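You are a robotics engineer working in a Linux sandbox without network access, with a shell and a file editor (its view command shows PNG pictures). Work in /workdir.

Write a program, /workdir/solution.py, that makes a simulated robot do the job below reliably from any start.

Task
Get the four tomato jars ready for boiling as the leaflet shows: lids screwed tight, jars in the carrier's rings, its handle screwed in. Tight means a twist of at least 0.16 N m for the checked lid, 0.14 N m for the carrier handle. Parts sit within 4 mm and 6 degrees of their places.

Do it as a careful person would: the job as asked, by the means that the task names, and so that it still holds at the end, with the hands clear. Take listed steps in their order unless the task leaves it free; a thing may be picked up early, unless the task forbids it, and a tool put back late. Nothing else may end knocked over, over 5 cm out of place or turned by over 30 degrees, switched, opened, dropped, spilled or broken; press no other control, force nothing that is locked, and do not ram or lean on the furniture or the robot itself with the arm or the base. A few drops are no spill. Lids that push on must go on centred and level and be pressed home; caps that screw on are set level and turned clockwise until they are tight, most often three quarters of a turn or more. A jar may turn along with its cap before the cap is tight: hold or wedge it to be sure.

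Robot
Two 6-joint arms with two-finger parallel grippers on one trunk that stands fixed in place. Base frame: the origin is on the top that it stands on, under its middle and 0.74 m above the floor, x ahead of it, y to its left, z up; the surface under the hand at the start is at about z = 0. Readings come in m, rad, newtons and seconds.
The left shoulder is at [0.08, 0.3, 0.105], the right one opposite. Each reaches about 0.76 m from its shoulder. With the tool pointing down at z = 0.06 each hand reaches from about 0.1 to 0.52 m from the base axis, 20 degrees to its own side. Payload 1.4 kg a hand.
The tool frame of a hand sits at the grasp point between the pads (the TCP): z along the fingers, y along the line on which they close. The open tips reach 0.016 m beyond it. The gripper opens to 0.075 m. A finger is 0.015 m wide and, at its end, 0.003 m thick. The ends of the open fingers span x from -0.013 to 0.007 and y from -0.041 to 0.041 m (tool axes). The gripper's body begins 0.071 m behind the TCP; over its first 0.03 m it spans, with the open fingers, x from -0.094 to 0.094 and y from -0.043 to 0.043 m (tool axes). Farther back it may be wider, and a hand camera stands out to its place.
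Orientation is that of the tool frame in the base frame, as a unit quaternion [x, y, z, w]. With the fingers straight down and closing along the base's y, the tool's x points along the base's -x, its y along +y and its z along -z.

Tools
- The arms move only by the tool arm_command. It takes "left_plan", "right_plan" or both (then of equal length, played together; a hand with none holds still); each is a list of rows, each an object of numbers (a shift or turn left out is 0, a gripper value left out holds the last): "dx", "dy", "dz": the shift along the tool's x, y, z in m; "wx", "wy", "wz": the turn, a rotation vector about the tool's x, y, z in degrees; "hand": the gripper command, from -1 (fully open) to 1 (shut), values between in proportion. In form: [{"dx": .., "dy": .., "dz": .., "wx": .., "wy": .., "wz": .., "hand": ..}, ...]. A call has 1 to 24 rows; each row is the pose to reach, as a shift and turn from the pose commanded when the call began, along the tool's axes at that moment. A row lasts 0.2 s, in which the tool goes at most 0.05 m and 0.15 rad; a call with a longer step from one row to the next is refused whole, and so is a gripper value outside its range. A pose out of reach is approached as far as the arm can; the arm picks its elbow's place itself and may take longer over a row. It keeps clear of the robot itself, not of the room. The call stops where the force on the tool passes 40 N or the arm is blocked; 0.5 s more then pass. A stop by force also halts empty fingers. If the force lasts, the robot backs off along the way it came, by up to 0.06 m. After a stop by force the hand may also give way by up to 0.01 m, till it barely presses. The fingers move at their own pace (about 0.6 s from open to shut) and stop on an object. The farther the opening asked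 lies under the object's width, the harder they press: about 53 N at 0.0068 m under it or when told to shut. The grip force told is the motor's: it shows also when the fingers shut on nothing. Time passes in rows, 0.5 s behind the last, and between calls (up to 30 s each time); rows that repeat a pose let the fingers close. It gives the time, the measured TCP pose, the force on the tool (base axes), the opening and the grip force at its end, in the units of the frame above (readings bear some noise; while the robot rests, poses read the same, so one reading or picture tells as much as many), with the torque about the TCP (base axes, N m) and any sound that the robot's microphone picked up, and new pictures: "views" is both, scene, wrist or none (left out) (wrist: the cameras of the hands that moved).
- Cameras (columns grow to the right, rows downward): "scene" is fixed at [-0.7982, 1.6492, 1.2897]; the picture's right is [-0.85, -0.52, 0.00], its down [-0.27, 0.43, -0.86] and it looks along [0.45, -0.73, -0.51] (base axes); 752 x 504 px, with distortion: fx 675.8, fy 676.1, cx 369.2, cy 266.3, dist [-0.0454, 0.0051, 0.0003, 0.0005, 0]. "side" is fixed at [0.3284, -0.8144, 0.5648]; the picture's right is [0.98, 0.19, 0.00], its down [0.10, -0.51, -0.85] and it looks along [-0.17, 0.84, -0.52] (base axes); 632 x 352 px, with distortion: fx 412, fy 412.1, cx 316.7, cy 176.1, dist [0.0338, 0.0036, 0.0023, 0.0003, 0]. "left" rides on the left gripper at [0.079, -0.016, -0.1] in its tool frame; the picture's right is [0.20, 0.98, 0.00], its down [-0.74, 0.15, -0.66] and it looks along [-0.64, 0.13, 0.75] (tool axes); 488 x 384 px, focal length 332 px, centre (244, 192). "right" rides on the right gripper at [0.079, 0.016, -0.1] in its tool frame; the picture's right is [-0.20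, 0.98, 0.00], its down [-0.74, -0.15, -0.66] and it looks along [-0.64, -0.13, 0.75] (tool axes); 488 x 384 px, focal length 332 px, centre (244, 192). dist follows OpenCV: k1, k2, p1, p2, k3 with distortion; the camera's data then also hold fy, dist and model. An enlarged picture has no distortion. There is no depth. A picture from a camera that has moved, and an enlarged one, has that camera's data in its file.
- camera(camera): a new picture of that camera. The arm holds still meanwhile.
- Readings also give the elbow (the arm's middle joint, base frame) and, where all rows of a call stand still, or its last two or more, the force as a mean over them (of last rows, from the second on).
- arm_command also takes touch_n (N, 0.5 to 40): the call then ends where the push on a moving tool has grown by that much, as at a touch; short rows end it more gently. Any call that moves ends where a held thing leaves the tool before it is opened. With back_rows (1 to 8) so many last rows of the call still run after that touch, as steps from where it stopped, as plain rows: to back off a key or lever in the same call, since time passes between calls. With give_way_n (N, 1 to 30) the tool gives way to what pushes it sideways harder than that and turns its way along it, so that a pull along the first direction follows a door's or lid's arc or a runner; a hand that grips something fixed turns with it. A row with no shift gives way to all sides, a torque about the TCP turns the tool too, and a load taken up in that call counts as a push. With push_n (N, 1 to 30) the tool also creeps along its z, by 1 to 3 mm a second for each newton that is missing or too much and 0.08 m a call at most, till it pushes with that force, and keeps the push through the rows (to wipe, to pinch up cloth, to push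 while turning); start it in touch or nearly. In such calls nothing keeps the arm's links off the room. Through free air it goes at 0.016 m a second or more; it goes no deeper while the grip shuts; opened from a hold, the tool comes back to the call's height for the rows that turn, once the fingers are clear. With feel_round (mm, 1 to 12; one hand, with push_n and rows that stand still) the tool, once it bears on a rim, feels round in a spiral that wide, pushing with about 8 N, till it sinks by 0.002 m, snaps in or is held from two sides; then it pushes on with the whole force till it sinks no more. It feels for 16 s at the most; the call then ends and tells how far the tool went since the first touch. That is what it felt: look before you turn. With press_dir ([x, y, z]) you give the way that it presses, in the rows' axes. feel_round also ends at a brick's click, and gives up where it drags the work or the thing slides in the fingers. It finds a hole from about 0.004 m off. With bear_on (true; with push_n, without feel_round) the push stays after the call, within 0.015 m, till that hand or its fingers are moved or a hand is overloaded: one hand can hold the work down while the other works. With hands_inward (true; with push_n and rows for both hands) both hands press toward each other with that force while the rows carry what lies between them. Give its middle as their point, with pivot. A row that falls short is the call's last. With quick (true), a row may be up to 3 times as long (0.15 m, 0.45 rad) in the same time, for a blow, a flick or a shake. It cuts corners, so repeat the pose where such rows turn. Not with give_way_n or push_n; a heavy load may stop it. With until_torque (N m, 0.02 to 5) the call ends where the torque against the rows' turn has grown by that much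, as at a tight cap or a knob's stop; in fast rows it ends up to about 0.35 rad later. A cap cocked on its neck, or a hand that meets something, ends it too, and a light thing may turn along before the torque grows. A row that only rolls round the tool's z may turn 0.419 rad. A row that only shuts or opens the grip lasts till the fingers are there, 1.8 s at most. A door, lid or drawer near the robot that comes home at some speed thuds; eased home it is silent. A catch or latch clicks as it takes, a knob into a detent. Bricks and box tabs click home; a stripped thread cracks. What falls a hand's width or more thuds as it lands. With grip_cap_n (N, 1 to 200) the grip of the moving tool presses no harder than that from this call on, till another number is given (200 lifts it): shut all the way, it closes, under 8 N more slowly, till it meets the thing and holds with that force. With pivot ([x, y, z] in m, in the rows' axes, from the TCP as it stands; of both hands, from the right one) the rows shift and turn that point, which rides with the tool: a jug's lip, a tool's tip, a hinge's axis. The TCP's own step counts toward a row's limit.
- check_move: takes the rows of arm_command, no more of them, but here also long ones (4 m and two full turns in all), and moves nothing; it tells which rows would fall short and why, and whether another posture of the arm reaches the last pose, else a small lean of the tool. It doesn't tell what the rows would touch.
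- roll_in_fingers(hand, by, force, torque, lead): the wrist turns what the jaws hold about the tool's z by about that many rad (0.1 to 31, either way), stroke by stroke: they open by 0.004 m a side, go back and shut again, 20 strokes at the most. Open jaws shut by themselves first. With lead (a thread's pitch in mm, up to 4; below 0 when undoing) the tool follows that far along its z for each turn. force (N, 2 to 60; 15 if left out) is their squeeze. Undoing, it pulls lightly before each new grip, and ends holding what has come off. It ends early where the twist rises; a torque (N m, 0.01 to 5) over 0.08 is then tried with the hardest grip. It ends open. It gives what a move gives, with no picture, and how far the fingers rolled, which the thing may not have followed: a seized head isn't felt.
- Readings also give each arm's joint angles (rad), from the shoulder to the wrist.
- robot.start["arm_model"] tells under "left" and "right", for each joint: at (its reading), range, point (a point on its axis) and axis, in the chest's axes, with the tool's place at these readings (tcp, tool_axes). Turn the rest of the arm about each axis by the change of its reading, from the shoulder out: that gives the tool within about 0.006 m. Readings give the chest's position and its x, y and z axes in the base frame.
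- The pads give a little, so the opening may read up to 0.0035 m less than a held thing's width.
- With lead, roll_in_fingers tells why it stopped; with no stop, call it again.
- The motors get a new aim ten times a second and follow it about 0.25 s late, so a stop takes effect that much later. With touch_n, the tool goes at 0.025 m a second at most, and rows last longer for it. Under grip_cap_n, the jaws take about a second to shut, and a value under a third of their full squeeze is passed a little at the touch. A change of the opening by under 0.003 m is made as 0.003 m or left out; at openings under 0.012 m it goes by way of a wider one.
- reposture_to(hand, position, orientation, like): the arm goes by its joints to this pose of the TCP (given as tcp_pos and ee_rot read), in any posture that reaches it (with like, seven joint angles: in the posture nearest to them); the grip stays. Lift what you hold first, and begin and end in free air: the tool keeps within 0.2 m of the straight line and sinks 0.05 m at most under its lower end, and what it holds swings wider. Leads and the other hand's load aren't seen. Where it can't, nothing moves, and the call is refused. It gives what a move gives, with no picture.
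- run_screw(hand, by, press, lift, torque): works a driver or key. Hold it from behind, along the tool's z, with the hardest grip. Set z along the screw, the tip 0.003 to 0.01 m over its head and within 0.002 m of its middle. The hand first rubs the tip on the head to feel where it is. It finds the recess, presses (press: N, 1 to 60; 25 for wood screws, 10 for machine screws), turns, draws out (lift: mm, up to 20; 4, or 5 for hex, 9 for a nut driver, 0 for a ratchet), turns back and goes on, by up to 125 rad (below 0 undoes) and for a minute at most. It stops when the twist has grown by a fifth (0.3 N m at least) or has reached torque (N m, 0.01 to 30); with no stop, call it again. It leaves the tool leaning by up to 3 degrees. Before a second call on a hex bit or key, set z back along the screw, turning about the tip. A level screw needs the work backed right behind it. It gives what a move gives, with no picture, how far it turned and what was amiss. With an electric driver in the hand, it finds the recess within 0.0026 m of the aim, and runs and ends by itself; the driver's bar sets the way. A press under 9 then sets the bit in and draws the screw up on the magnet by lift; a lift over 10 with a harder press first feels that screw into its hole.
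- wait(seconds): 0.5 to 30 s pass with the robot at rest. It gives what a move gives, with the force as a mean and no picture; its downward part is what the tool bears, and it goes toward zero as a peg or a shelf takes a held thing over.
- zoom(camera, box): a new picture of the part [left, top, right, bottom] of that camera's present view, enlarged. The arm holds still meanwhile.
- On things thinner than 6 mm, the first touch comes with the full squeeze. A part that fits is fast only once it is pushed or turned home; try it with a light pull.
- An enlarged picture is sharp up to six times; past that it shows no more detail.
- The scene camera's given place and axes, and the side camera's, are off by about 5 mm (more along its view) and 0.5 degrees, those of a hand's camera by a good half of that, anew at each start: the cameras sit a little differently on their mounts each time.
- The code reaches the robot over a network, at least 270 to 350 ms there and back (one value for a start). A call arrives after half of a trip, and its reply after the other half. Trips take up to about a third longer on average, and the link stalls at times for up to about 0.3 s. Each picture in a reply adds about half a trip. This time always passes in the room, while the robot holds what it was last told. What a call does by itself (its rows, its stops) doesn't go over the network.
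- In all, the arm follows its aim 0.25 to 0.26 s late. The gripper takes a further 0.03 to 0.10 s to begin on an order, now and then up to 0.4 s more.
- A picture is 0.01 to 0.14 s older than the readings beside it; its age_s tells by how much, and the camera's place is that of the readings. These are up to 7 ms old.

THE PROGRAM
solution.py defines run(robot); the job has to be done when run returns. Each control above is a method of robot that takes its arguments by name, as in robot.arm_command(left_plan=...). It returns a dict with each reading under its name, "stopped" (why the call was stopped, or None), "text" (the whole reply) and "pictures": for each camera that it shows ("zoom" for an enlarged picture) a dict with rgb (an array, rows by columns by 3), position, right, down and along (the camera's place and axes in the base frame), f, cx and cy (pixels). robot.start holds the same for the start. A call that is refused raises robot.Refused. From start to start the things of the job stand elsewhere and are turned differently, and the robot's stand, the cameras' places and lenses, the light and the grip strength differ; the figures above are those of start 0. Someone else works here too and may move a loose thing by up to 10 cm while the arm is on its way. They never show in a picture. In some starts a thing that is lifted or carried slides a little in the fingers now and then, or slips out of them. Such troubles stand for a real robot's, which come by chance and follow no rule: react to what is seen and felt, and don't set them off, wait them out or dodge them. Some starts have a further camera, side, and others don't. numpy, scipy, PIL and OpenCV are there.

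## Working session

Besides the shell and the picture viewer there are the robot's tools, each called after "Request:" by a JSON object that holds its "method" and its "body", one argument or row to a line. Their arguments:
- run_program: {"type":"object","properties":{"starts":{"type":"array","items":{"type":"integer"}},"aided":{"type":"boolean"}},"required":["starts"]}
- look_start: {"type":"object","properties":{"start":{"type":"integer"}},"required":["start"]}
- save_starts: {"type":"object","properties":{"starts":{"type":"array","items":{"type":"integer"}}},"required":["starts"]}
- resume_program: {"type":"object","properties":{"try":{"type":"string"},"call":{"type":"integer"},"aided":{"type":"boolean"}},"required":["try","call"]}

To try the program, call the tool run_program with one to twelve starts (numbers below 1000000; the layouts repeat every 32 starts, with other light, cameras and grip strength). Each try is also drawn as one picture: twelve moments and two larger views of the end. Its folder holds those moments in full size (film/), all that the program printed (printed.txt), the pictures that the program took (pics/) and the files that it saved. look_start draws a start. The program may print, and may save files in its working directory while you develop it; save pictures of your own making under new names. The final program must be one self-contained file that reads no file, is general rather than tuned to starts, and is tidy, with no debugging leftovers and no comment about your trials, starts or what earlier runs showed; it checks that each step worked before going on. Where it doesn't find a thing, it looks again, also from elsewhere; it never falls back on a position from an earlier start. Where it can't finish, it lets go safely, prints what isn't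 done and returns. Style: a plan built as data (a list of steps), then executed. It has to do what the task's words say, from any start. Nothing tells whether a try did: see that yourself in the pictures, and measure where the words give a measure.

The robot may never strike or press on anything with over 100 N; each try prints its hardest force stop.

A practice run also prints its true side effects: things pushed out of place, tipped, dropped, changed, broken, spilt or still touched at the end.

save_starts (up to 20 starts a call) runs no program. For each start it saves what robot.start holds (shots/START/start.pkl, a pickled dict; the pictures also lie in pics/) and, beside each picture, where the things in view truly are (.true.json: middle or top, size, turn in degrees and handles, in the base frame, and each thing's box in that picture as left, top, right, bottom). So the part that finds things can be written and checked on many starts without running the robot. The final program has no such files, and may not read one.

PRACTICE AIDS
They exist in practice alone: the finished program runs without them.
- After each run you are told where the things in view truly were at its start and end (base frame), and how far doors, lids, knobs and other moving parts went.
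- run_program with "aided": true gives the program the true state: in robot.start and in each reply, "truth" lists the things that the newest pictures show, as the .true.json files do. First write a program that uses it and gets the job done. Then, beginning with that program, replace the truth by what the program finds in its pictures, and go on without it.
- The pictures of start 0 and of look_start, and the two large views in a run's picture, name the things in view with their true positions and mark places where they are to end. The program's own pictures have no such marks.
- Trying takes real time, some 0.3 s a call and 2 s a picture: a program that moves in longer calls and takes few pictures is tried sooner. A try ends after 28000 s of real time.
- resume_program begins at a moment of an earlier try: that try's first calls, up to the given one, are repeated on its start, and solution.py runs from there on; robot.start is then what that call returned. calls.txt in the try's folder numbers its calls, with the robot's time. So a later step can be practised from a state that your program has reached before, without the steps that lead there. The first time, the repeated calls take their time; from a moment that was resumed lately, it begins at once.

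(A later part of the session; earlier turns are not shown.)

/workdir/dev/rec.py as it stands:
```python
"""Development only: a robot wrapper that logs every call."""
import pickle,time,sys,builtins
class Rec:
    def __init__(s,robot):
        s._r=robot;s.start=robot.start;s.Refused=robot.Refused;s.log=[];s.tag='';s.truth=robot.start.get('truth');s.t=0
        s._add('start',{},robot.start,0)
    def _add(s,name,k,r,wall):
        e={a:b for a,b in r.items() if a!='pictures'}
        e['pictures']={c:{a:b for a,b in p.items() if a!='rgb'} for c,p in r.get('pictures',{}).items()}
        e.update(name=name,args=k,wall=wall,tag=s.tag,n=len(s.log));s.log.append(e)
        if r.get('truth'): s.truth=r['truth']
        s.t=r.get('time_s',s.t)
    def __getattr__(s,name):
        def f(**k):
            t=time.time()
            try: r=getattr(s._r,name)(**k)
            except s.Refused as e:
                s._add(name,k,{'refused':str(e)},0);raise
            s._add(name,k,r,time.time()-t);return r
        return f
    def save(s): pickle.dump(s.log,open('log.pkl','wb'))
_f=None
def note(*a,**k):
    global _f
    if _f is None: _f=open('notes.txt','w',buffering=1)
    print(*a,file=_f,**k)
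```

```bash
cd /workdir && sed -n 1,215p src/j_main.py
```

```text
from i_skill import *  # DEV
# ---------------------------------------------------------------------------
# The steps of the job
# ---------------------------------------------------------------------------

SET_HEIGHT = {JAR: PLATE_H + JAR_H / 2, LID: 0.091, HANDLE: 0.084}
TIGHT_HEIGHT = {LID: 0.087, HANDLE: 0.078}
LID_TURN, HANDLE_TURN = rad(280), rad(8 * 360)
LID_TORQUES, HANDLE_TORQUES = (0.3, 0.55), (0.25, 0.32)  # N m, with a margin for the friction of the joints
STUD = "stud"
TRIES = 7


@contextlib.contextmanager
def reported(aim):
    """Print a trouble, or a fit that has nothing to go by, on the way to an aim, and go on."""
    try:
        yield
    except (Trouble, ValueError) as trouble:
        print(f"Trying to {aim}: {trouble}.")
        trace("TROUBLE", aim, trouble)  # DEV


def seat_pose(cell, kind, seat):
    """Where a part is when it has just been set in its place."""
    if kind is LID:
        under = cell.seated(JAR, seat).at
    else:
        under = apply(cell.carrier, cell.rings[seat] if kind is JAR else np.zeros(3))
    return pose([*under[:2], SET_HEIGHT[kind]])


def open_seats(cell):
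    """The kinds and seats that could take a part now."""
    seats = [(LID if cell.seated(JAR, k) else JAR, k) for k in range(len(RINGS)) if not cell.seated(LID, k)]
    return seats or [(HANDLE, STUD)] * (not cell.seated(HANDLE, STUD))


def map_table(cell):
    """Find the carrier, calibrate both arms on it, and find all else."""
    for arm in cell.arms:
        arm.errors = ERROR_MEAN.copy()
        if arm.T[2, 3] < 0.15:
            arm.follow([arm.q, arm.q - [0, 0.35, 0, 0, 0, 0]])
    views = cell.survey(0.12 * (cell.surveys > 0))
    sightings = list(filter(None, (sight_carrier(view, [0.3, 0], 0.28) for view in views if view.q[0] > 0)))
    if not sightings:
        raise Trouble("did not find the carrier")
    guess = laid_flat(max(sightings, key=lambda sighting: sighting.holes.sum()).carrier())
    cell.carrier, sightings = calibrate(cell.arms, sightings, guess)
    cell.calibrate_arms(sightings)
    for arm in cell.arms:
        arm.white = white_of([view for view in views if view.arm is arm])
    for view in views:
        view.refresh()
    cell.leaflet = find_leaflet(views)
    if cell.leaflet is None:
        raise Trouble("did not find the leaflet")
    cell.boards, cell.trivets = find_boards(views), find_trivet(views)
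    cell.rings = RINGS[np.argsort(-norm(apply(cell.carrier, RINGS) - foot("left")))]
    find_parts(cell, views)


def find_parts(cell, views):
    """Find the loose parts in these pictures; while some are missing, in new ones from other places."""
    likely = [(kind, seat_pose(cell, kind, seat)) for kind, seat in open_seats(cell)]
    try:
        for shaken in (0.12, 0.2, None):
            if cell.take_stock(views, likely) or shaken is None:
                break
            views = cell.survey(shaken)
    finally:
        cell.mapped = True
    for kind, seat in open_seats(cell):
        for thing in cell.loose(kind):
            if norm(thing.at - seat_pose(cell, kind, seat)[:3, 3]) < 0.012:
                with reported(f"see if the {kind.name} has got to its place"):
                    confirm(cell, cell.nearer_arm(thing.at), thing, seat)


def choose(cell, kind, goal, rise=LIFT):
    """The loose part to take next: of those that are easy to bring, the one nearest to the carrier."""
    things = sorted(cell.loose(kind), key=lambda thing: norm(thing.at - cell.carrier[:3, 3]))
    if not things:
        raise Trouble(f"did not find a loose {kind.name}")
    costs = []
    for thing in things[:len(things) * (len(things) > 1)]:
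        costs.append(first_move(cell, thing, goal[None], rise)[0])
        if costs[-1] < (2.5 if norm(thing.at - cell.carrier[:3, 3]) < 0.16 else 1) * RELAY_COST:
            return thing
    return things[np.argmin(costs or [0])]


def confirm(cell, arm, thing, seat):
    """Look whether a part that was let go sits upright in its place."""
    place = seat_pose(cell, thing.kind, seat)
    thing.T, thing.seat = place, seat
    there = False
    try:
        seen = cell.inspect(arm, thing, 3)
        off = thing.at - place[:3, 3]
        there = (seen and norm(off[:2]) < (0.009 if thing.kind is HANDLE else 0.005) and angle(thing.T[:3, 2], Z) < 0.1
                 and (-0.005 < off[2] < 0.008 if thing.kind is JAR else -0.009 < off[2] < 0.004))
        trace("confirm", thing, seen, there, off * 1e3)  # DEV
    finally:
        thing.seat = seat if there else None
    if not there:
        raise Trouble(f"the {thing.kind.name} does not sit in its place")
    thing.T = pose([*thing.at[:2], place[2, 3]])


def measure(cell, arm, thing):
    """Measure anew where a seated part is, with the jar under a lid; returns the height that it was seen at."""
    stack = [(other, other.at[2]) for other in cell.things if other.seat == thing.seat]
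    if not cell.inspect(arm, thing, 4):
        thing.seat = None
        raise Trouble(f"the {thing.kind.name} is no longer where it was")
    trace("again", thing)  # DEV
    x, y, height = thing.at
    for other, z in stack:
        other.T = pose([x, y, z])
    return height


def measure_load(cell, arm):
    """Measure all four jars anew, and place the carrier by them."""
    tops = [cell.seated(LID, k) or cell.seated(JAR, k) for k in range(len(RINGS))]
    for top in tops:
        measure(cell, arm, top)
    places = np.array([top.at for top in tops]) * [1, 1, 0]
    cell.carrier = pose(places.mean(0), rot(2, np.arctan2(np.cross(cell.rings, places)[:, 2].sum(), (cell.rings * places).sum())))


def look_again(cell, arm, thing):
    """Measure a seated part anew, and the whole load if it has shifted."""
    was = thing.at
    height = measure(cell, arm, thing)
    if norm((thing.at - was)[:2]) > 0.0045 and thing.kind is not HANDLE:
        measure_load(cell, arm)
    return height


def follow_carrier(cell):
    """Look where the carrier stands now, until a picture shows it where it is expected."""
    seen = np.zeros((0, 1, 3))
    for _ in range(5):
        mark = Thing(LID, pose(apply(cell.carrier, cell.empty_rings().mean(0) + PLATE_H * Z)))
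        view = cell.look_at(cell.nearer_arm(mark.at), mark, lambda ways: 4 * ramp(angle(ways, seen), 0.3, 0.1).sum(0),
                            (0.05, 0.15, 0.3), wide=True)
        seen = np.r_[seen, [[view.T[:3, 3] - mark.at]]]
        was, (carrier, holes) = cell.carrier, cell.carrier_in(view)
        trace("ring", untwist(inv(was) @ carrier)[[0, 1, 5]] * [1e3, 1e3, 57], round(holes, 1))  # DEV
        if holes > 4:
            cell.move_carrier(carrier)
            if norm((carrier - was)[:3, 3]) < 0.008:
                return
    raise Trouble("the carrier is no longer where it was")


def seat_jar(cell, seat):
    """Stand a jar in a ring; the carrier is looked at again just before, in case it has been moved."""
    follow_carrier(cell)
    place = seat_pose(cell, JAR, seat)
    arm = fetch(cell, choose(cell, JAR, place), place[None])
    T = bring_over(cell, arm, place[None])
    carrier, holes = cell.carrier_in(cell.view(arm))
    trace("under", untwist(inv(cell.carrier) @ carrier)[[0, 1, 5]] * [1e3, 1e3, 57], round(holes, 1))  # DEV
    if holes < -2 or holes > 4 and norm((carrier - cell.carrier)[:3, 3]) > 0.006:
        follow_carrier(cell)
        T = bring_over(cell, arm, seat_pose(cell, JAR, seat)[None])
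    put_home(cell, arm, T, RING_TOP - PLATE_H, 0.004)
    confirm(cell, arm, let_go(arm), seat)


def set_lid(cell, seat):
    """Set a lid level on a jar's neck."""
    jar = cell.seated(JAR, seat)
    lid = choose(cell, LID, seat_pose(cell, LID, seat))
    if all(norm((other.at - jar.at)[:2]) > JAR_R for other in cell.loose(LID)):
        look_again(cell, cell.nearer_arm(lid.at), jar)
    places = seat_pose(cell, LID, seat)[None]
    arm = fetch(cell, lid, places)
    put_home(cell, arm, bring_over(cell, arm, places, base=jar), 0.006, 0.002)
    confirm(cell, arm, let_go(arm), seat)


def run_lid_down(cell, seat):
    """Pressed down, the jar stays still until the lid is nearly tight."""
    lid = cell.seated(LID, seat)
    lid.T = pose([*lid.at[:2], TIGHT_HEIGHT[LID]])
    arm = plan_strokes(cell, lid, LID_TURNS)[0]
    look_again(cell, arm, lid)
    screw(cell, lid, plan_strokes(cell, lid, LID_TURNS), LID_TURN - lid.turned, 20, (0.16, 0.16), 0.3)
    lid.down = True


def tighten_lid(cell, seat):
    """One hand holds the jar while the other turns the lid."""
    lid, jar = cell.seated(LID, seat), cell.seated(JAR, seat)
    look_again(cell, cell.nearer_arm(lid.at), lid)
    (helper, pinch, T), strokes = plan_held_strokes(cell, lid, jar)
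    stand_before(cell, helper, pinch, T)
    take_hold(cell, helper, pinch, T, "jar")
    trace("pinched", jar, np.array([-unit(helper.T[:3, 2] * [1, 1, 0]) @ (helper.T - T)[:3, 3]]) * 1e3)  # DEV
    with cell.risking(T):
        tight = screw(cell, lid, strokes, 2 * np.pi, 8, LID_TORQUES, 0.09, helper)
    cell.park(cell.other(helper))
    open_fingers(helper, pinch)
    helper.glide(backed(T, pinch.back), 0.015)
    check_tight(cell, cell.other(helper), lid, tight)


def check_tight(cell, arm, thing, tight):
    """A part is tight if the torque ended its turning, and it is seen to be down on its seat."""
    if not tight:
```

```bash
cd /workdir && cat src/g_cell.py; cat dev/devrun.py
```

```text
from f_find import *  # DEV
def trace(*words): pass  # DEV
# ---------------------------------------------------------------------------
# What is known of the table, and moving and looking about over it
# ---------------------------------------------------------------------------

PARK = np.array([-0.9, -0.6, 1.7, 1.45, 1.57, 0])
SURVEY = np.array([[-1.33, -0.68, 1.97, 1.41, 1.83, -1.48], [-0.56, -0.57, 1.98, 1.42, 2.14, -1.89],
                   [-1.22, -0.18, 1.71, 1.39, 0.71, 1.70], [-1.07, -0.67, 2.19, 1.27, 1.20, 1.86],
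                   [-1.01, -0.58, 1.83, 1.33, 1.09, 1.33], [-0.08, -0.79, 2.16, 1.43, 1.20, 1.80],
                   [0.21, -0.20, 1.36, 1.43, 1.18, 1.78], [0.32, -0.32, 1.69, 1.43, 1.10, 1.72],
                   [0.43, 0.21, 1.35, 1.44, 0.75, 1.77], [0.60, -0.66, 1.91, 1.30, 1.57, 1.60],
                   [0.93, -0.39, 1.70, 1.20, 1.45, 1.90]])
BODY = np.array([[*foot(hand)[:2], z, 0.042] for hand in SIDE for z in (0.02, 0.06, 0.1)] + [[0, 0, 0.03, 0.055]]
                + [[-0.28 * z, 0, 0.06 + z, 0.045] for z in np.arange(0, 0.3, 0.05)])
SKIM = 0.005  # flat supports count as this much lower, since fingertips have to come close to them


def robot_spheres(hand, q, width):
    centres, radii = arm_spheres(hand, q)
    tool = hand_spheres(hand, width)
    return np.column_stack([np.r_[centres, apply(forward(hand, q), tool[:, :3])], np.r_[radii, tool[:, 3]]])


def robot_shape(hand, q, width, spare=0.01):
    """What the other arm has to keep clear of; the robot itself asks for more room round the elbow."""
    spheres = robot_spheres(hand, q, width)
    spheres[3:13, 3] += [0.05] + 9 * [spare]
    return balls(spheres)


class Cell:
    """Both arms, and all that has been found on the table."""

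    def __init__(self, robot):
        self.arms = [Arm(robot, hand) for hand in SIDE]
        self.carrier = self.leaflet = self.rings = None
        self.boards, self.trivets, self.things, self.misses = [], [], [], []
        self.mapped, self.surveys = False, 0
        self.rng = np.random.default_rng(0)

    def other(self, arm):
        return self.arms[arm is self.arms[0]]

    def nearer_arm(self, point):
        return min(self.arms, key=lambda arm: norm(point - foot(arm.hand)))

    def loose(self, kind):
        return [thing for thing in self.things if thing.kind is kind and thing.seat is None]

    def seated(self, kind, seat):
        return next((thing for thing in self.things if thing.kind is kind and thing.seat == seat), None)

    def empty_rings(self):
        return self.rings[[self.seated(JAR, k) is None for k in range(len(RINGS))]]

    def move_carrier(self, carrier):
        for thing in self.things:
            if thing.seat is not None:
                thing.T = pose(apply(carrier @ inv(self.carrier), thing.at))
        self.carrier = carrier

    def carrier_in(self, view):
        """The carrier's pose as the holes of its empty rings show it, and how many more of them show than fail to."""
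        for thing in self.things:
            view.hide(thing.spheres())
        carrier, hits, misses = track_carrier(view, self.carrier, self.empty_rings())
        return carrier, hits - misses

    @contextlib.contextmanager
    def risking(self, T):
        """Remember a tool pose if the work there goes wrong."""
        try:
            yield
        except Trouble:
            self.misses.append(T)
            raise

    def bad_luck(self, T):
        """A cost for tool poses like those at which something went wrong."""
        return sum(3 * ramp(norm(T[:, :3, 3] - miss[:3, 3]), 0.03, 0.01) * ramp(norm((T - miss)[:, :3, :2]).sum(1), 0.8, 0.3)
                   for miss in self.misses) + np.zeros(len(T))

    def supports(self):
        return [level(-SKIM)] + [box(T, [*-BOARD_HALF, -0.1], [*BOARD_HALF, BOARD_H - SKIM]) for T in self.boards]

    def obstacles(self, skip=()):
        front, half = (pose(0.44 * X), 0.4) if self.leaflet is None else (self.leaflet, 0.22)
        shapes = MAST + [box(front @ pose(-0.003 * X, rot(1, 0.45)), [0, -half, -0.1], [0.3, half, 0.3])]
        shapes += [box(T, [0, -TRIVET_HALF, 0], [0.18, TRIVET_HALF, TRIVET_H]) for T in self.trivets]
        shapes += [cylinder(T @ pose(PEG_AT * X), 0.003, 0, 0.022) for T in self.boards if T[1, 3] < self.carrier[1, 3]]
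        if self.carrier is not None:
            shapes += [cylinder(self.carrier, PLATE_R, -0.1, PLATE_H - SKIM)]
            shapes += [cylinder(self.carrier @ pose(ring), RING_R - 0.002, 0, RING_TOP - 0.002) for ring in RINGS]
        return shapes + [shape for thing in self.things if thing not in skip for shape in thing.shapes()]

    def shapes(self, arm, skip=(), parked=False, nearer=0.0):
        """All that an arm has to keep clear of; until the table is mapped, that is the whole height of a jar."""
        other = self.other(arm)
        shapes = [robot_shape(other.hand, PARK if parked else other.q, other.width, 0.02),
                  cylinder(pose(foot(other.hand)), 0.065, -0.1, 0.04)]
        if not self.mapped:
            shapes.append(lambda p: np.maximum(p[..., 2] - 0.1, 0.135 - norm(p[..., :2] - foot(arm.hand)[:2])))
        return shapes + self.supports() + [shrunk(shape, nearer) for shape in self.obstacles([*skip, arm.held and arm.held.thing])]

    def go(self, arm, goal, width=None, margin=0.022):
        """Move an arm, with what it holds, to these joint angles; an empty hand goes to this width."""
        width = None if arm.held else width
        if np.abs(arm.q - goal).max() < 0.02 and width is None:
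            return
        load = arm.held.grip.carrying(arm.held.thing.kind) if arm.held else NOTHING
        space = Space(arm, self.shapes(arm) + [level(0.012)], max(arm.width, width or 0), load)
        for margin in margin + np.array([0, 0.02, 0.04]):
            way = space.route(arm.q, goal, margin, self.rng) or space.route(arm.q, goal, 0.01, self.rng)
            if way and arm.follow(way, grip=None if width is None else 1 - 2 * width / OPENING):
                return
        raise NoWay(f"found no free way for the {arm.hand} arm")

    def park(self, arm):
        if np.abs(arm.q - PARK).max() > 0.15:
            self.go(arm, PARK, OPENING)

    def view(self, arm, at=None, radius=0.0):
        view = arm.look(at, radius)
        other = self.other(arm)
        view.hide(np.vstack([BODY, robot_spheres(arm.hand, arm.q, arm.width)[8:13], robot_spheres(other.hand, other.q, other.width)]))
        return view

    def viewpoints(self, arm, point, distances, slants):
        """Joint angles from which the camera has a point in the free part of its picture, and its places."""
        round_ = rad(np.arange(0, 360, 15))
        side, slant, distance, roll = grid(round_, slants, distances, round_)
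        cameras = pose(point) @ turn(2, side) @ turn(1, np.pi - slant) @ pose(-distance[:, None] * Z) @ turn(2, roll - side)
        q, slack = arm.reach(cameras @ turn(0, -0.25) @ inv(arm.mount))
        return q[slack > 0.06], cameras[slack > 0.06, :3, 3]

    def vantage(self, arm, point, top, distances, slants, shapes, screens, dislike):
        """How flawed the best view of a point is, and its joint angles, clear of the shapes; None if there are none.

        Flaws are screens before its top, and the dislike for the direction from the point to the camera."""
        q, eyes = self.viewpoints(arm, point, distances, slants)
        if arm.held or not len(q):
            return np.inf, None
        sight = top + unit(eyes - top)[:, None] * np.arange(0.03, min(distances), 0.015)[:, None]
        flaw = dislike(unit(eyes - point)) + 10 * ramp(np.minimum.reduce([shape(sight).min(1) for shape in screens]), 0.025, 0) ** 2
        cost = flaw + norm((q - arm.q) * [1, 1, 1, 0.7, 0.7, 0.4]) + 8 * norm(eyes - point)
        space = Space(arm, shapes + [level(0.03)])
        for part in np.array_split(np.argsort(cost + self.rng.uniform(0, 0.2, len(q))), len(q) // 200 + 1):
            free = part[space.clearance(q[part]) > 0.02]
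            if len(free):
                return flaw[free[0]], q[free[0]]
        return np.inf, None

    def look_at(self, arm, thing, dislike, slants, wide=False, worst=np.inf):
        """A picture of a thing, by this arm and from close by if that gives a good one."""
        top = thing.at + thing.upright * thing.kind.half * Z
        below = [other for other in self.things if other is thing or other.seat is not None and other.seat == thing.seat]
        screens = self.obstacles(below) + [cylinder(pose(foot(hand)), 0.045, -0.1, 0.04) for hand in SIDE]
        ranges = ((0.28, 0.31) if wide else (0.19, 0.24, 0.3), slants), ((0.27, 0.33, 0.38), (*slants, slants[-1] + 0.15))
        options = []
        for arm, choices in itertools.product((arm, self.other(arm)), ranges):
            flaw, q = self.vantage(arm, thing.at, top, *choices, self.shapes(arm, parked=True), screens, dislike)
            if flaw < worst:
                options.append((flaw + 0.6 * len(options), arm, q))
            if flaw < 2.5:
                break
        if not options:
            raise NoWay(f"found no place from which to see the {thing.kind.name}")
        _, arm, q = min(options, key=lambda option: option[0])
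        self.park(self.other(arm))
        self.go(arm, q, OPENING)
        return self.view(arm, None if wide else thing.at, thing.kind.half + 0.05)

    def inspect(self, arm, thing, tries=2):
        """Fit a thing to close pictures from two sides; tells whether it is there."""
        views, good = [], []
        telling = np.eye(3) if thing.upright else thing.T[:3, :2]
        overturned = thing.kind is LID and not thing.upright

        def dislike(ways):
            seen = np.reshape([view.T[:3, 3] - thing.at for view in views], (-1, 1, 3))
            alike = ramp(angle(ways @ telling, seen @ telling), 0.6, 0.2).sum(0)
            return 4 * alike + 8 * overturned * ramp(-ways @ thing.T[:3, 2], 0.55, 0.3)
        while len(good) < 2 and len(views) < tries + len(good):
            views.append(self.look_at(arm, thing, dislike, (0.35, 0.55, 0.75) if overturned else (0.15, 0.35, 0.55)))
            if len(views) > 1:
                guess = Thing(thing.kind, thing.T)
                good = refit(guess, views)[0]
                trace("inspect", guess, len(views), len(good))  # DEV
        if len(good) < 2:
            return False
        thing.T, thing.views = guess.T, good
        if thing.kind is JAR and not thing.upright and not thing.mouth_seen:
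            self.find_mouth(arm, thing)
        return True

    def find_mouth(self, arm, jar):
        """Look at the ends of a lying jar, as far as they can be seen: the tomato shows bright only through its mouth."""
        ends, glows, views = [jar.T[:3, 2], -jar.T[:3, 2]], [0.0, 0.0], []
        for k, end in enumerate(ends):
            with contextlib.suppress(NoWay):
                if max(glows) < 0.1:
                    views.append(self.look_at(arm, jar, lambda ways: 8 * ramp(ways @ end, 0.7, 0.4), (0.55, 0.75, 0.95), worst=6.5))
                    glows[k] = glow(views[-1], jar.at + 0.03 * end) - 0.58
        if max(glows) > -0.03 and np.ptp(glows) > 0.06:
            jar.T, jar.mouth_seen = frame(jar.at, ends[np.argmax(glows)]), True
            jar.views = refit(jar, jar.views + views, within=0.008)[0]
        trace("mouth", jar, jar.mouth_seen, np.array(glows) * 100)  # DEV

    def survey(self, shaken=0.0):
        """Pictures of the whole table from both arms; shaken moves the places that they are taken from."""
        views, self.surveys = [], self.surveys + 1
        for arm in self.arms:
            self.park(self.other(arm))
            space = Space(arm, self.shapes(arm))
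            for q in np.clip(SURVEY + self.rng.normal(0, shaken, SURVEY.shape), Q_MIN + 0.08, Q_MAX - 0.08):
                with contextlib.suppress(NoWay):
                    if space.clearance(q)[0] > 0.015:
                        self.go(arm, q, OPENING, 0.03)
                        views.append(self.view(arm))
        return views

    def calibrate_arms(self, sightings):
        """Show each camera the empty carrier in many more postures, and fit the arms' errors."""
        centre, taken = self.carrier[:3, 3], []
        for arm in self.arms[::-1]:
            self.park(self.other(arm))
            q = self.viewpoints(arm, centre, (0.27, 0.32, 0.38), (0.1, 0.3, 0.5, 0.65))[0]
            q = q[Space(arm, self.shapes(arm)).clearance(q) > 0.03]
            chosen, apart = [], q[:, 5] + 9
            while len(chosen) < min(8, len(q)):
                chosen.append(q[apart.argmax()])
                apart = np.minimum(apart, norm((q - chosen[-1]) * [1, 1, 1, 1, 1, 0.5]))
            for goal in sorted(chosen, key=lambda q: -q[5]):
                with contextlib.suppress(NoWay):
                    self.go(arm, goal, margin=0.025)
                    taken += filter(None, [sight_carrier(self.view(arm, centre, 0.115), centre)])
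        self.carrier, agreeing = calibrate(self.arms, sightings + taken, self.carrier)
        trace("calibrated", len(sightings), len(taken), len(agreeing))  # DEV
        if min(sum(sighting.view.arm is arm for sighting in agreeing) for arm in self.arms) < 4:
            raise Trouble("saw the carrier too seldom to calibrate the arms")
        if len(agreeing) < len(sightings + taken) - 2:
            raise Trouble("the pictures of the carrier do not agree")

    def take_stock(self, views, likely):
        """Find the loose parts anew, also at likely places; doubtful ones get a close look. Tells whether all are known."""
        def allowed(points):
            local = apply(inv(self.leaflet), points.reshape(-1, 3)).reshape(points.shape)
            return ((local[..., 0] < 0) | (np.abs(local[..., 1]) > 0.23)) & (points[..., 0] < 0.6)

        def wanted(thing):
            return (sum(other.kind is thing.kind for other in self.things) < thing.kind.count
                    and all(thing.gap_to(other) > 0.4 * min(thing.kind.radius, thing.kind.half) for other in self.things))
        self.things = [thing for thing in self.things if thing.seat is not None]
        found = [(refit(thing, views)[1], thing) for thing in candidates(views, allowed) + [Thing(*pair) for pair in likely]]
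        for score, thing in sorted(found, key=lambda pair: (pair[1].kind is LID and not pair[1].upright, -pair[0])):
            if score <= 0.1 or not wanted(thing):
                continue
            with contextlib.suppress(NoWay):
                if score > 0.55 or self.inspect(self.nearer_arm(thing.at), thing) and wanted(thing):
                    self.things.append(thing)
                    trace("found", thing, round(score, 2))  # DEV
        return len(self.things) == JAR.count + LID.count + HANDLE.count
"""Development only: runs the job with logs, and can go on from a saved step."""
import os,sys,pickle,time,traceback,glob,io
import g_cell,h_plan,i_skill,j_main
from j_main import *
from rec import *
np.set_printoptions(precision=1,suppress=True,linewidth=250)
G={}
NAMES={'JAR':JAR,'LID':LID,'HANDLE':HANDLE}
class P(pickle.Pickler):
    def persistent_id(s,o):
        if isinstance(o,Rec): return 'robot'
        if isinstance(o,Kind): return o.name.upper()
        if isinstance(o,Sighting): return 'none'
class U(pickle.Unpickler):
    def persistent_load(s,k): return G.get('robot') if k=='robot' else NAMES.get(k)
def true_of(t):
    r=G['robot'];c=[x for x in (r.truth or []) if x['name'].split()[-1]==t.kind.name]
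    if not c: return ''
    x=min(c,key=lambda x:norm(t.at-x['centre']));return f" err{(t.at-x['centre'])*1e3} tt{x['tilt']} ty{x['yaw']:.0f}"
def fmt(w,prev):
    if isinstance(w,Thing): return f"{w.kind.name}{(w.at*1e3).round().astype(int)} t{np.degrees(angle(w.T[:3,2],Z)):.0f} h{np.degrees(np.arctan2(w.T[1,2],w.T[0,2])):.0f}"+true_of(w)
    if isinstance(w,Arm): return f"{w.hand[0]}{w.T[:3,3]*1e3} F{w.force} M{w.torque[2]:.2f} w{w.width*1e3:.1f} g{w.grip_force:.0f}"
    if isinstance(w,np.ndarray) and w.shape==(4,4) and isinstance(prev,Arm): return f"off{(prev.T-w)[:3,3]*1e3} {np.degrees(norm(untwist(inv(w)@prev.T)[3:])):.1f}deg"
    if isinstance(w,str) and '\n' in w: return ' | '.join(l for l in w.split('\n') if not l.startswith(('left_','right_','time_s','chest','truth','right joints','left joints')))[:400]
    if isinstance(w,tuple): return ' '.join(str(np.round(np.asarray(x)*1e3).astype(int)) for x in w)
    return str(w)
def trace(*words):
    r=G['robot'];n=G['base']+len(r.log)-1
    note(f"{r.t:6.1f} c{n} v{len(G['views'])}",*[fmt(w,p) for w,p in zip(words,(None,)+words)])
    if words[0] in('STEP','MARK'):
        with open(f'state_{r.t:.1f}.pkl','wb') as f: P(f).dump((G['cell'],n))
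        save()
def save():
    G['robot'].save();pickle.dump(G['views'],open('views.pkl','wb'))
for m in (g_cell,h_plan,i_skill,j_main): m.trace=trace
_view=Cell.view
def view(s,arm,*a):
    v=_view(s,arm,*a);G['views'].append(dict(hand=arm.hand,q=v.q,f=v.f,centre=v.centre,width=v.width,load=v.load,T=v.T,tool=v.tool,white=arm.white,n=len(G['robot'].log)-1,truth=G['robot'].truth,free=cv2.imencode('.png',v.free)[1],jpg=cv2.imencode('.jpg',v.rgb,[1,97,cv2.IMWRITE_JPEG_SAMPLING_FACTOR,cv2.IMWRITE_JPEG_SAMPLING_FACTOR_444])[1]));return v
Cell.view=view
def begin(robot):
    r=G['robot']=Rec(robot);G['views']=[];G['base']=0
    if robot.start.get('time_s',1)==0: cell=Cell(r)
    else:
        no=os.getcwd().split('start')[-1];f=min(sorted(glob.glob(f"/workdir/runs/*_start{no}/state_*.pkl"))[::-1],key=lambda f:abs(float(f.split('state_')[1][:-4])-robot.start['time_s']));note('from',f,robot.start['time_s'])
        cell,G['base']=U(open(f,'rb')).load()
    G['cell']=cell;return cell
def runner(job):
    def run(robot):
        cell=begin(robot)
        try: job(cell)
        except Exception: print(traceback.format_exc()[-600:]);note(traceback.format_exc())
        save();print('t %.0f cpu %.0f'%(G['robot'].t,time.process_time()))
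    return run
@runner
def run(cell):
    remaining=carry_out(cell,make_plan());trace('MARK');clear_hands(cell)
    print("Not done from: "+remaining[0].name if remaining else "All done.")
```

```bash
cd /workdir && cat src/c_arm.py; cat src/h_plan.py
```

```text
from b_space import *  # DEV
# ---------------------------------------------------------------------------
# An arm with its camera. Poses are true ones; the arm's errors are taken out here.
# ---------------------------------------------------------------------------

# Joint offsets (6), joint give for each N m (6), camera mount (6), shift and turn of the work space (6).
ERROR_MEAN = np.r_[np.zeros(6), rad([0, 0.06, 0.13, 0.45, 1.0, 0.8]), np.zeros(12)]
ERROR_SPREAD = np.r_[rad([0.5, 0.5, 0.5, 4, 2, 2.5]), rad([1e-3, 0.04, 0.07, 0.2, 0.3, 0.3]),
                     0.003, 0.003, 0.003, rad([0.3, 0.3, 0.3]), 0.02, 0.007, 0.004, rad([0.4, 1.0, 0.4])]
HOME = np.array([0, 0.433, 1.27, 1.44, 1.566, 0])
FELL_SHORT = "out of reach"


class Trouble(Exception):
    """A step did not work out."""


class NoWay(Trouble):
    """An arm can't get to where it is wanted."""


def camera_pose(picture):
    axes = np.column_stack([picture["right"], picture["down"], picture["along"]])
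    return pose(picture["position"], Rotation.from_matrix(axes).as_matrix())


class View:
    """A picture from a hand's camera."""

    def __init__(self, arm, picture):
        self.arm, self.load, self.width = arm, arm.load, arm.width
        self.rgb, self.f = picture["rgb"], picture["f"]
        self.centre = np.array([picture["cx"], picture["cy"]]) - 0.5
        self.free = self.open_area().astype(np.uint8) * 255
        self.q = inverse(arm.hand, camera_pose(picture) @ inv(arm.given_mount))[0]
        self.refresh()

    def refresh(self):
        self.tool = self.arm.true_pose(self.q, self.load)
        self.T = self.tool @ self.arm.mount

    def project(self, points, T=None):
        T = self.T if T is None else T
        p = (points - T[:3, 3]) @ T[:3, :3]
        return p[..., :2] / np.maximum(p[..., 2:], 1e-3) * self.f + self.centre

    def rays(self, pixels):
        p = (np.asarray(pixels, float) - self.centre) / self.f
        return unit(np.concatenate([p, np.ones(p.shape[:-1] + (1,))], -1) @ self.T[:3, :3].T)

    def on_level(self, pixels, height):
        rays = self.rays(pixels)
        return self.T[:3, 3] + rays * (height - self.T[2, 3]) / np.minimum(rays[..., 2:], -1e-3)

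    def open_area(self):
        """The pixels that the hand itself leaves free."""
        hidden = np.zeros(self.rgb.shape[:2], np.uint8)
        n = len(FINGER)
        for part in np.split(hand_spheres(self.arm.hand, self.width)[:2 * n + 12], [n, 2 * n]):
            hull = np.vstack([part[:, :3] + (part[:, 3:] + 0.001) * d for d in np.r_[np.eye(3), -np.eye(3)]])
            hull = hull[apply(inv(self.arm.mount), hull)[:, 2] > 0.01]
            pixels = self.project(hull, self.arm.mount).astype(np.int32)
            cv2.fillConvexPoly(hidden, cv2.convexHull(pixels), 1)
        return hidden == 0

    def hide(self, spheres):
        """Mark the pixels that these spheres (rows of x, y, z, radius) cover."""
        for *centre, radius in spheres:
            way = np.array(centre) - self.T[:3, 3]
            if angle(way, self.T[:3, 2]) + np.arcsin(min(radius / norm(way), 1)) < 1.45:
                rim = apply(frame(centre, way), radius * CIRCLE[::4] / np.sqrt(1 - (radius / norm(way)) ** 2))
                cv2.fillConvexPoly(self.free, self.project(rim).astype(np.int32), 0)


class Arm:
    """One arm: read is the tool's pose by the readings, T its true pose, and aim what the motors were last told."""

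    def __init__(self, robot, hand):
        self.robot, self.hand = robot, hand
        self.errors = ERROR_MEAN.copy()
        self.held, self.white = None, np.ones(3)
        self.take_readings(robot.start)
        self.aim = self.read
        self.trim = np.zeros(6)
        self.lens = robot.start["pictures"][hand]
        self.given_mount = inv(self.read) @ camera_pose(self.lens)

    def take_readings(self, reply):
        def get(name):
            return np.array(reply[f"{self.hand}_{name}"])
        self.read = pose(get("tcp_pos"), Rotation.from_quat(get("ee_rot")).as_matrix())
        self.force, self.width = get("force"), float(get("width"))
        self.torque, self.grip_force = get("torque"), float(get("grip_force"))  # DEV

    def joint_error(self, q, load, errors):
        J, tcp = jacobian(self.hand, q)
        drift = np.concatenate([errors[18:21] + np.cross(errors[21:], tcp - [0.4, 0.3 * SIDE[self.hand], 0.13]),
                                np.broadcast_to(errors[21:], tcp.shape)], -1)
        Jt = np.swapaxes(J, -1, -2)
        dq = (Jt @ np.linalg.solve(J @ Jt + 1e-5 * np.eye(6), drift[..., None]))[..., 0]
        dq = dq * 0.15 / np.maximum(np.abs(dq).max(-1, keepdims=True), 0.15)
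        return errors[:6] + errors[6:12] * gravity_torque(self.hand, q, load) + dq

    def true_pose(self, q, load, errors=None):
        return forward(self.hand, q + self.joint_error(q, load, self.errors if errors is None else errors))

    @property
    def load(self):
        return self.held.thing.kind.weight if self.held else 0.0

    @property
    def mount(self):
        return self.given_mount @ twist(self.errors[12:18])

    @property
    def T(self):
        return self.true_pose(inverse(self.hand, self.read)[0], self.load)

    @property
    def q(self):
        return inverse(self.hand, self.T)[0]

    def read_joints(self, q, rounds=5):
        """What the joints read when they truly are at q."""
        read = q
        for _ in range(rounds):
            read = q - self.joint_error(read, self.load, self.errors)
        return read

    def reach(self, T):
        """True joint angles for tool poses, and how far they and their readings stay from a limit."""
        q, slack = inverse(self.hand, T)
        near = slack > 0
        if near.any():
            read = self.read_joints(q[near], 2)
            slack[near] = np.minimum(slack[near], np.minimum(read - Q_MIN, Q_MAX - read).min(-1))
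        return q, slack

    def send(self, aims, grip=None, **options):
        """Play rows to the given motor aims; returns why they were stopped, or None."""
        for first in range(0, len(aims), 24):
            part = aims[first:first + 24]
            steps = untwist(inv(self.aim) @ part) * np.r_[np.ones(3), np.full(3, np.degrees(1))]
            rows = [dict(zip(("dx", "dy", "dz", "wx", "wy", "wz"), map(float, step))) for step in steps]
            if grip is not None:
                rows[0]["hand"] = float(np.clip(grip, -1, 1))
            try:
                self.reply = self.robot.arm_command(**{self.hand + "_plan": rows}, **options)
            except self.robot.Refused as refusal:
                raise Trouble(f"a move was refused: {refusal}")
            self.take_readings(self.reply)
            stopped = self.reply["stopped"] or (FELL_SHORT if FELL_SHORT in self.reply["text"] else None)
            self.aim = part[-1]
            if stopped or "push_n" in options:
                self.aim, self.trim = self.read, np.zeros(6)
            if self.held and self.width < self.held.grip.width - 0.006:
                name, self.held = self.held.thing.kind.name, None
                raise Trouble(f"the {name} slipped out of the fingers")
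            if stopped:
                return stopped
        return None

    def play(self, poses, **options):
        """Go through true poses, one a row."""
        aims = forward(self.hand, np.clip(self.read_joints(inverse(self.hand, poses)[0]) + self.trim, Q_MIN, Q_MAX))
        return self.send(np.concatenate([between(self.aim, aims[0], 0.048, 0.145), aims[1:]]), **options)

    def glide(self, T, step=0.02, **options):
        return self.play(between(self.T, T, step), **options)

    def follow(self, way, step=0.04, grip=None):
        """Go along the corners of a way in joint space, starting and ending gently; tells whether it got there."""
        q = np.vstack([np.linspace(a, b, 40) for a, b in zip(way, way[1:])])
        moves = untwist(inv(forward(self.hand, q[:-1])) @ forward(self.hand, q[1:]))
        rows = np.maximum.reduce([norm(moves[:, :3]) / step, norm(moves[:, 3:]) / 0.135,
                                  np.abs(np.diff(q, axis=0)).max(1) / 0.2])
        along = np.r_[0, np.cumsum(rows)]
        marks = np.r_[np.linspace(0.5, along[-1] - 0.4, int(np.ceil(along[-1])) + 1) if along[-1] > 1 else [], along[-1]]
        poses = forward(self.hand, np.column_stack([np.interp(marks, along, column) for column in q.T]))
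        self.trim = np.zeros(6)
        stopped = self.play(poses, grip=grip)
        if stopped and stopped != FELL_SHORT:
            raise Trouble(f"the {self.hand} arm was stopped on its way: {stopped}")
        self.aim = self.aim @ twist(0.4 * untwist(inv(self.aim) @ self.read))
        return np.abs(self.q - way[-1]).max() < 0.15

    def settle(self, T, within=0.0008, tries=7):
        """Make up for sag and friction until the readings say that the tool is at T, or that it presses on something.

        Joints that stick and then jump get smaller corrections, and more tolerance, with each try."""
        for k in range(tries):
            off = untwist(inv(self.T) @ T)
            if max(norm(off[:3]), norm(off[3:]) / 12) < within + 0.0005 * max(k - 2, 0) or self.force @ unit((self.T - T)[:3, 3]) > 17:
                return
            self.trim = np.clip(inverse(self.hand, self.aim)[0] - inverse(self.hand, self.read)[0], -0.1, 0.1)
            if self.play((self.T @ twist(off * (1 if k < 2 else 0.6)))[None]) not in (None, FELL_SHORT):
                raise Trouble(f"the {self.hand} arm met something")

    def feel_toward(self, T, step=0.005):
        """Go slowly to T; tells whether something was met. Friction stops the arm too, so it tries again after a stop."""
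        touch, left = 12, np.inf
        while self.glide(T, step, touch_n=touch):
            was, left = left, norm((self.T - T)[:3, 3])
            if left > was - 0.003 or "other arm" in self.reply["text"]:
                return True
            touch, step = 16, 0.0025
        return False

    def pressing(self, force):
        return {"push_n": force, "press_dir": [float(v) for v in -self.T[2, :3]]}

    def press(self, force, rows):
        """Push down with a force for so many rows; returns how far the tool sank."""
        height = self.T[2, 3]
        self.send(np.array(rows * [self.aim]), **self.pressing(force))
        return height - self.T[2, 3]

    def lower(self, floor):
        """Sink under a light push; tells whether the tool came to rest above this height."""
        while self.T[2, 3] > floor:
            if self.press(4, 14) < 0.002:
                return True
        return False

    def set_grip(self, width):
        self.send(self.aim[None], grip=1 - 2 * width / OPENING)

    def look(self, at=None, radius=0.0):
        """A picture; enlarged round a point if one is given."""
        if at is not None:
            p = apply(inv(self.T @ self.mount), at)
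            full = self.lens
            size = np.array(full["rgb"].shape[1::-1])
            half = size / 2 * max(2 * radius * full["f"] / p[2] / size[1], 1 / 5)
            if p[2] > 0 and half[0] < 0.45 * size[0]:
                mid = np.clip(p[:2] / p[2] * full["f"] + [full["cx"], full["cy"]], half, size - half)
                corners = [int(v) for v in np.r_[mid - half, mid + half]]
                return View(self, self.robot.zoom(camera=self.hand, box=corners)["pictures"]["zoom"])
        return View(self, self.robot.camera(camera=self.hand)["pictures"][self.hand])
from g_cell import *  # DEV
# ---------------------------------------------------------------------------
# Grips, and choosing which arm takes a part how, and where to
# ---------------------------------------------------------------------------


class Grip:
    """The tool's pose on a part, up to a turn about the part's axis, with its cost at any place and at a seat.

    It begins so far back, with the fingers open by so much play, and may come nearer than usual to other things."""

    def __init__(self, lean, height, depth, width, back, cost=0.0, seat_cost=np.inf, play=0.016, nearer=0.0):
        self.T = pose(height * Z) @ turn(1, np.pi - rad(lean)) @ pose([0.003, 0, -depth])
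        self.height, self.width, self.back, self.cost, self.seat_cost = height, width, back, cost, seat_cost
        self.opening, self.nearer = width + play, nearer

    def carrying(self, kind):
        return np.column_stack([apply(inv(self.T), kind.spheres[:, :3]), kind.spheres[:, 3]])

    def as_it_lies(self, T):
        """This grip on a part seen at T in the tool's frame; the pads centre it between them."""
        axis = T[:3, 2] * [1, 0, 1]
        middle = apply(T, self.height * Z) * [1, 0, 1] - self.height * unit(axis)
        grip = copy.copy(self)
        grip.T = inv(pose(middle, rot(1, np.arctan2(axis[0], axis[2]))))
        return grip


def tip_grip(lean, height, past, width, cost):
    """A slanting grip with the fingertips at a height, and their foremost corners only so far past the part's axis."""
    short = 0.01 * np.cos(rad(lean)) - past
    return Grip(lean, height - short / np.tan(rad(abs(lean))), TIP + short / np.sin(rad(abs(lean))), width, 0.035, cost, play=0.009)


def lid_grip(lean, depth, back, cost, **options):
    """A fingertip grip on a lid's skirt; past a lean of 90 degrees, from its open side."""
    slant = min(abs(lean), 180 - abs(lean))
    return Grip(lean, 0.008 * np.sin(rad(slant)) * np.sign(90 - abs(lean)), depth, 2 * LID_R, back, cost + (slant / 45) ** 2,
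                (lean / 26) ** 2 if abs(lean) <= 40 and "nearer" not in options else np.inf, **options)


class Held:
    """What a hand holds, and how."""

    def __init__(self, thing, grip):
        self.thing, self.grip = thing, grip


GRIPS = {
    JAR: [Grip(lean, 0.014, 0, 2 * JAR_R, 0.06, abs(lean) / 200, (lean / 32) ** 2) for lean in (0, 10, -10, 20, -20, 30, 38, 45)]
    + [Grip(lean, 0.008, 0, 2 * JAR_R, 0.055, 0.25) for lean in (-35, 50, 55, 60, -48, -55)]
    + [Grip(sign * lean, 0, 0, 2 * JAR_R, 0.055, 0.1) for lean in (70, 90, 110, 125, 135) for sign in (1, -1)],
    LID: [lid_grip(lean, 0.0125, 0.035, 0)
          for lean in (0, 10, -10, 20, -20, 30, -30, 40, -38, 50, -50, 132, -132, 140, -140, 150, -150, 180)],
    HANDLE: [Grip(lean, 0.057, 0.005, 2 * KNOB_R, 0.04, 0.1, 0.0) for lean in (48, 56, 64, 72, 80, 90, -48, -56)]
    + [Grip(sign * lean, 0.012, 0.009, 2 * ROD_R, 0.04, 0.1) for lean in (55, 72, 90, 108, 125) for sign in (1, -1)],
}
CRAMPED_GRIPS = {
    JAR: [Grip(lean, 0.018, 0, 2 * JAR_R, 0.06, 0.8, (lean / 32) ** 2, 0.009) for lean in range(-30, 50, 10)]
    + [Grip(sign * lean, height, depth, 2 * JAR_R, 0.05, 0.6 + 20 * abs(height), play=0.01) for sign in (1, -1)
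       for lean in (50, 60, 75, 90, 105, 120, 130) for height in (-0.02, -0.01, 0, 0.01, 0.017) for depth in (0, 0.008)],
    LID: [lid_grip(lean, 0.0135, 0.03, 0.8, play=0.008) for lean in (*range(-40, 45, 5), 135, -135, 150, -150, 165, -165, 180)],
    HANDLE: [Grip(sign * lean, height, 0.01, 2 * ROD_R, 0.04, 0.6, play=0.012)
             for sign in (1, -1) for lean in (50, 70, 90, 110, 130) for height in (-0.025, -0.005, 0.025)],
}
# Fingertip grips for a part that lies against something.
WEDGED_GRIPS = {
    JAR: [Grip(lean, 0.022, 0.004, 2 * JAR_R, 0.05, 2.0, play=0.007, nearer=0.006) for lean in range(-40, 50, 10)]
    + [Grip(sign * lean, height, 0.012, 2 * JAR_R, 0.04, 2.0 + 20 * abs(height), play=0.007, nearer=0.006)
       for sign in (1, -1) for lean in (45, 60, 75, 90, 105, 120, 135) for height in (-0.028, -0.014, 0, 0.017)],
    LID: [lid_grip(lean, 0.015, 0.03, 2.0, play=0.006, nearer=0.006) for lean in (*range(-50, 55, 10), 140, -140, 160, -160, 180)],
    HANDLE: [Grip(sign * lean, height, 0.012, 2 * ROD_R, 0.035, 2.0, play=0.008, nearer=0.006)
             for sign in (1, -1) for lean in (50, 70, 90, 110, 130) for height in (-0.035, -0.01, 0.01, 0.028)],
}
# Grips for turning, and for holding a jar still in its ring.
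LID_TURNS = [Grip(lean, height, 0.0112, 2 * LID_R, 0.025, (lean / 40) ** 2 + cost, play=0.012)
             for height, cost, leans in [(0.002, 0, (0, 8, -8, 15, -15, 22, -22, 30, -30, 38, 45, 52)), (0.005, 0.7, (38, 45, 52, 59))]
             for lean in leans] + [tip_grip(lean, -0.004, 0.004, 2 * LID_R, (lean / 40) ** 2 + 1.5) for lean in (45, 52, 59)]
KNOB_TURNS = [Grip(lean, 0.058, 0.004, 2 * KNOB_R, 0.03, (lean / 30) ** 2) for lean in (0, 10, 20, 30, 40, 50)]
PINCHES = [tip_grip(lean, height, past, 2 * JAR_R, (66 - abs(lean)) / 50 + (lean > 0) + cost)
           for lean in (-38, -45, -52, -59, -66, 52, 59, 66) for height in (-0.009, -0.004, 0.002, 0.01, 0.015)
           for past, cost in ((0.006, 0), (0.002, 2), (-0.002, 6))]
AROUND = turn(2, rad(np.arange(0, 360, 7.5)))
LIFT = 0.04
RELAY_COST = 2.0


def lifted(T, by):
    """Poses higher by this much; close to an arm's foot, whose shoulder overhangs, also farther from it."""
    away = (T[..., :3, 3] - np.where(T[..., 1:2, 3] > 0, foot("left"), foot("right"))) * [1, 1, 0]
    return pose(by * Z + np.minimum(by, LIFT) * ramp(norm(away), 0.15, 0.12)[..., None] * unit(away)) @ T


def holds(cell, arm, thing, places, grip, rise=LIFT):
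    """For each place of a part, the best tool pose of a grip and its cost.

    The open hand has to get there along its fingers, and the part has to be able to rise from there.
    A plan keeps some room to spare, since the part will not sit in the fingers quite as planned."""
    least_slack, least_clear = (0.01, 0.001) if arm.held else (0.035, 0.004)
    T = (places[:, None] @ AROUND @ grip.T).reshape(-1, 4, 4)
    cost = np.where((T[:, 2, 2] < 0.1) & (np.abs(T[:, 2, 1]) < 0.45 + 30 * grip.nearer),
                    grip.cost + 2 * np.abs(T[:, 2, 1]) ** 2, np.inf)
    shapes = cell.shapes(arm, [thing], True, grip.nearer)
    empty, loaded = Space(arm, shapes, grip.opening), Space(arm, shapes, grip.width, grip.carrying(thing.kind))
    stages = [(T, empty), (backed(T, grip.back), empty), (lifted(T, rise), loaded)]
    for poses, _ in stages:
        live = np.isfinite(cost)
        slack = arm.reach(poses[live])[1]
        cost[live] += np.where(slack > least_slack, 0.15 * ramp(slack, 0.25, 0.03), np.inf)
    for poses, space in stages:
        live = np.isfinite(cost)
        if live.any():
            clear = space.clearance(inverse(arm.hand, poses[live])[0])
            cost[live] += np.where(clear > least_clear, 0.65 * ramp(clear, 0.014, 0.001), np.inf)
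    cost = (cost + cell.bad_luck(T)).reshape(len(places), -1)
    best = cost.argmin(1) + len(AROUND) * np.arange(len(places))
    return T[best], cost.min(1)


def free_places(cell, thing, rest, most):
    """Poses at which a part could rest in a given way on the table or a board, well clear of all else."""
    kind, (tilt, height) = thing.kind, rest
    sides = [T[1, 3] for T in cell.boards] + [cell.carrier[1, 3]]
    x, y, heading = grid(np.arange(0.12, 0.45, 0.025), np.arange(min(sides) - 0.08, max(sides) + 0.08, 0.025),
                         rad(np.arange(0, 360, 20)) if np.sin(tilt) > 0.5 else [0])
    T = pose(np.column_stack([x, y, np.full(len(x), height)])) @ turn(2, heading) @ turn(1, tilt)
    centres, radii = apply(T, kind.spheres[:, :3]), kind.spheres[:, 3]
    shapes = cell.obstacles([thing]) + [cylinder(pose(foot(hand)), 0.09, -0.2, 0) for hand in SIDE]
    shapes.append(cylinder(cell.carrier, PLATE_R + 0.01, 0, 0.2))
    good = np.minimum.reduce([(shape(centres) - radii).min(1) for shape in shapes]) > 0.015
    for board in cell.boards:
        outside = box(board, [*-BOARD_HALF, -1], [*BOARD_HALF, 1])(centres)
        on = (outside + radii).max(1) < -0.003
        good &= on | ((outside - radii).min(1) > 0.01)
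        T[on, 2, 3] += BOARD_H
    return cell.rng.permutation(T[good])[:most]


def first_move(cell, thing, goals, rise=LIFT, seat=True):
    """The cheapest way to bring a part to one of the goals, putting it down twice at most on the way.

    Returns its cost, and the arm, grip and place of its first move; the place is None for a goal."""
    def costs(ways, places, rise=LIFT):
        return np.array([holds(cell, arm, thing, places, grip, rise)[1] for arm, grip in ways]).T
    ways = list(itertools.product(cell.arms, GRIPS[thing.kind]))
    start = costs(ways, thing.T[None])[0]
    for grips, enough in ((CRAMPED_GRIPS, 0.7), (WEDGED_GRIPS, 4.0)):
        if start.min() > enough:
            more = list(itertools.product(cell.arms, grips[thing.kind]))
            further = costs(more, thing.T[None])[0]
            keep = [k for k in np.argsort(further)[:10] if np.isfinite(further[k])]
            ways, start = ways + [more[k] for k in keep], np.r_[start, further[keep]]
    end = costs(ways, goals, rise).min(0) + [grip.seat_cost if seat else 0 for _, grip in ways]
    direct = start + end + 2 * RELAY_COST * (seat and thing.kind is not HANDLE and not thing.upright)
    best = direct.min(), *ways[direct.argmin()], None
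    places, table = np.zeros((0, 4, 4)), np.zeros((0, len(ways)))
    useful = [k for k in range(len(ways)) if np.isfinite(min(start[k], end[k]))]
    for rest in thing.kind.rests[:1 if thing.kind is LID and thing.upright else None]:
        if best[0] < (1.4 + rest[0] / rad(90)) * RELAY_COST or np.isinf(max(start.min(), end.min())):
            break
        more = free_places(cell, thing, rest, 150 if np.sin(rest[0]) > 0.5 else 60)
        if not len(more):
            continue
        part = np.full((len(more), len(ways)), np.inf)
        tried = useful if thing.upright or thing.kind is HANDLE else range(len(ways))
        part[:, tried] = costs([ways[k] for k in tried], more)
        places, table = np.r_[places, more], np.r_[table, part]
        onward = (table + end).min(1) + RELAY_COST
        onward = np.minimum(onward, (table + (table + onward[:, None]).min(0)).min(1) + RELAY_COST)
        total = start + table + onward[:, None]
        place, way = np.unravel_index(total.argmin(), total.shape)
        if total.min() < best[0]:
            best = total.min(), *ways[way], places[place]
    return best


class Round:
    """The poses of one arm in one grip all round an upright part, clockwise, with their clearance."""
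    STEP = np.pi / 32

    def __init__(self, cell, thing, arm, grip):
        self.arm, self.grip = arm, grip
        self.T = pose(thing.at) @ turn(2, -self.STEP * np.arange(64)) @ grip.T
        stack = [other for other in cell.things if other.seat == thing.seat]
        space = Space(arm, cell.shapes(arm, stack, parked=True), grip.opening)
        q, clear = zip(space.rate(raised(self.T, -0.003), 0.04), space.rate(backed(self.T, grip.back), 0.02))
        self.clear, self.cost = np.minimum(*clear), grip.cost + cell.bad_luck(self.T)
        self.stages = [(inverse(arm.hand, self.T)[0], grip.width - 0.002), (q[0], grip.opening), (q[1], grip.opening)]

    def best_stroke(self, enough, other=None):
        """The cost of its handiest stroke, clear of the other arm's shape, and its arm, grip, first pose and length."""
        clear = self.clear.copy()
        for q, width in self.stages:
            live = clear > 0.004
            if other is not None and live.any():
                clear[live] = np.minimum(clear[live], Space(self.arm, [other], width).clearance(q[live]) + 0.004)
        steps = np.arange(enough + 1)
        least = np.minimum.accumulate(clear[(np.arange(64)[:, None] + steps) % 64], 1)
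        cost = 2 * enough / np.maximum(steps, 1) - 2 + 1.5 * ramp(least, 0.014, 0.004) + 8 * ramp(least, 0.008, 0.004) ** 2
        cost = np.where((least > 0.004) & (steps > 2), cost + self.cost[:, None], np.inf)
        first, steps = np.unravel_index(cost.argmin(), cost.shape)
        return cost.min(), (self.arm, self.grip, self.T[first], steps * self.STEP)


def plan_strokes(cell, thing, grips):
    """The arm, grip, first pose and length (rad) of the strokes with which to screw a part down."""
    cost, strokes = min((Round(cell, thing, arm, grip).best_stroke(22) for arm in cell.arms for grip in grips),
                        key=lambda pair: pair[0])
    if np.isinf(cost):
        raise Trouble(f"no arm has room to turn the {thing.kind.name}")
    return strokes


def plan_held_strokes(cell, lid, jar):
    """The arm, grip and pose with which to hold a jar still, and the strokes of the other arm on its lid."""
    pinches = [(around.cost[k] + ramp(around.clear[k], 0.012, 0.003), around, k)
               for around in (Round(cell, jar, arm, grip) for arm in cell.arms for grip in PINCHES)
               for k in np.nonzero(around.clear > 0.003)[0]]
    turns = [Round(cell, lid, arm, grip) for arm in cell.arms for grip in LID_TURNS]
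    least, best = np.inf, None
    for cost, pinch, k in sorted(pinches, key=lambda entry: entry[0]):
        if cost > least - 0.3:
            break
        other = robot_shape(pinch.arm.hand, inverse(pinch.arm.hand, pinch.T[k])[0], pinch.grip.width - 0.002)
        for around in turns:
            if around.arm is not pinch.arm and cost + around.grip.cost < least:
                more, strokes = around.best_stroke(6, other)
                if cost + more < least:
                    least, best = cost + more, ((pinch.arm, pinch.grip, pinch.T[k]), strokes)
    if best is None:
        raise Trouble("the hands have no room to hold the jar and turn its lid")
    trace("turning", round(least, 2), len(pinches))  # DEV
    return best
```

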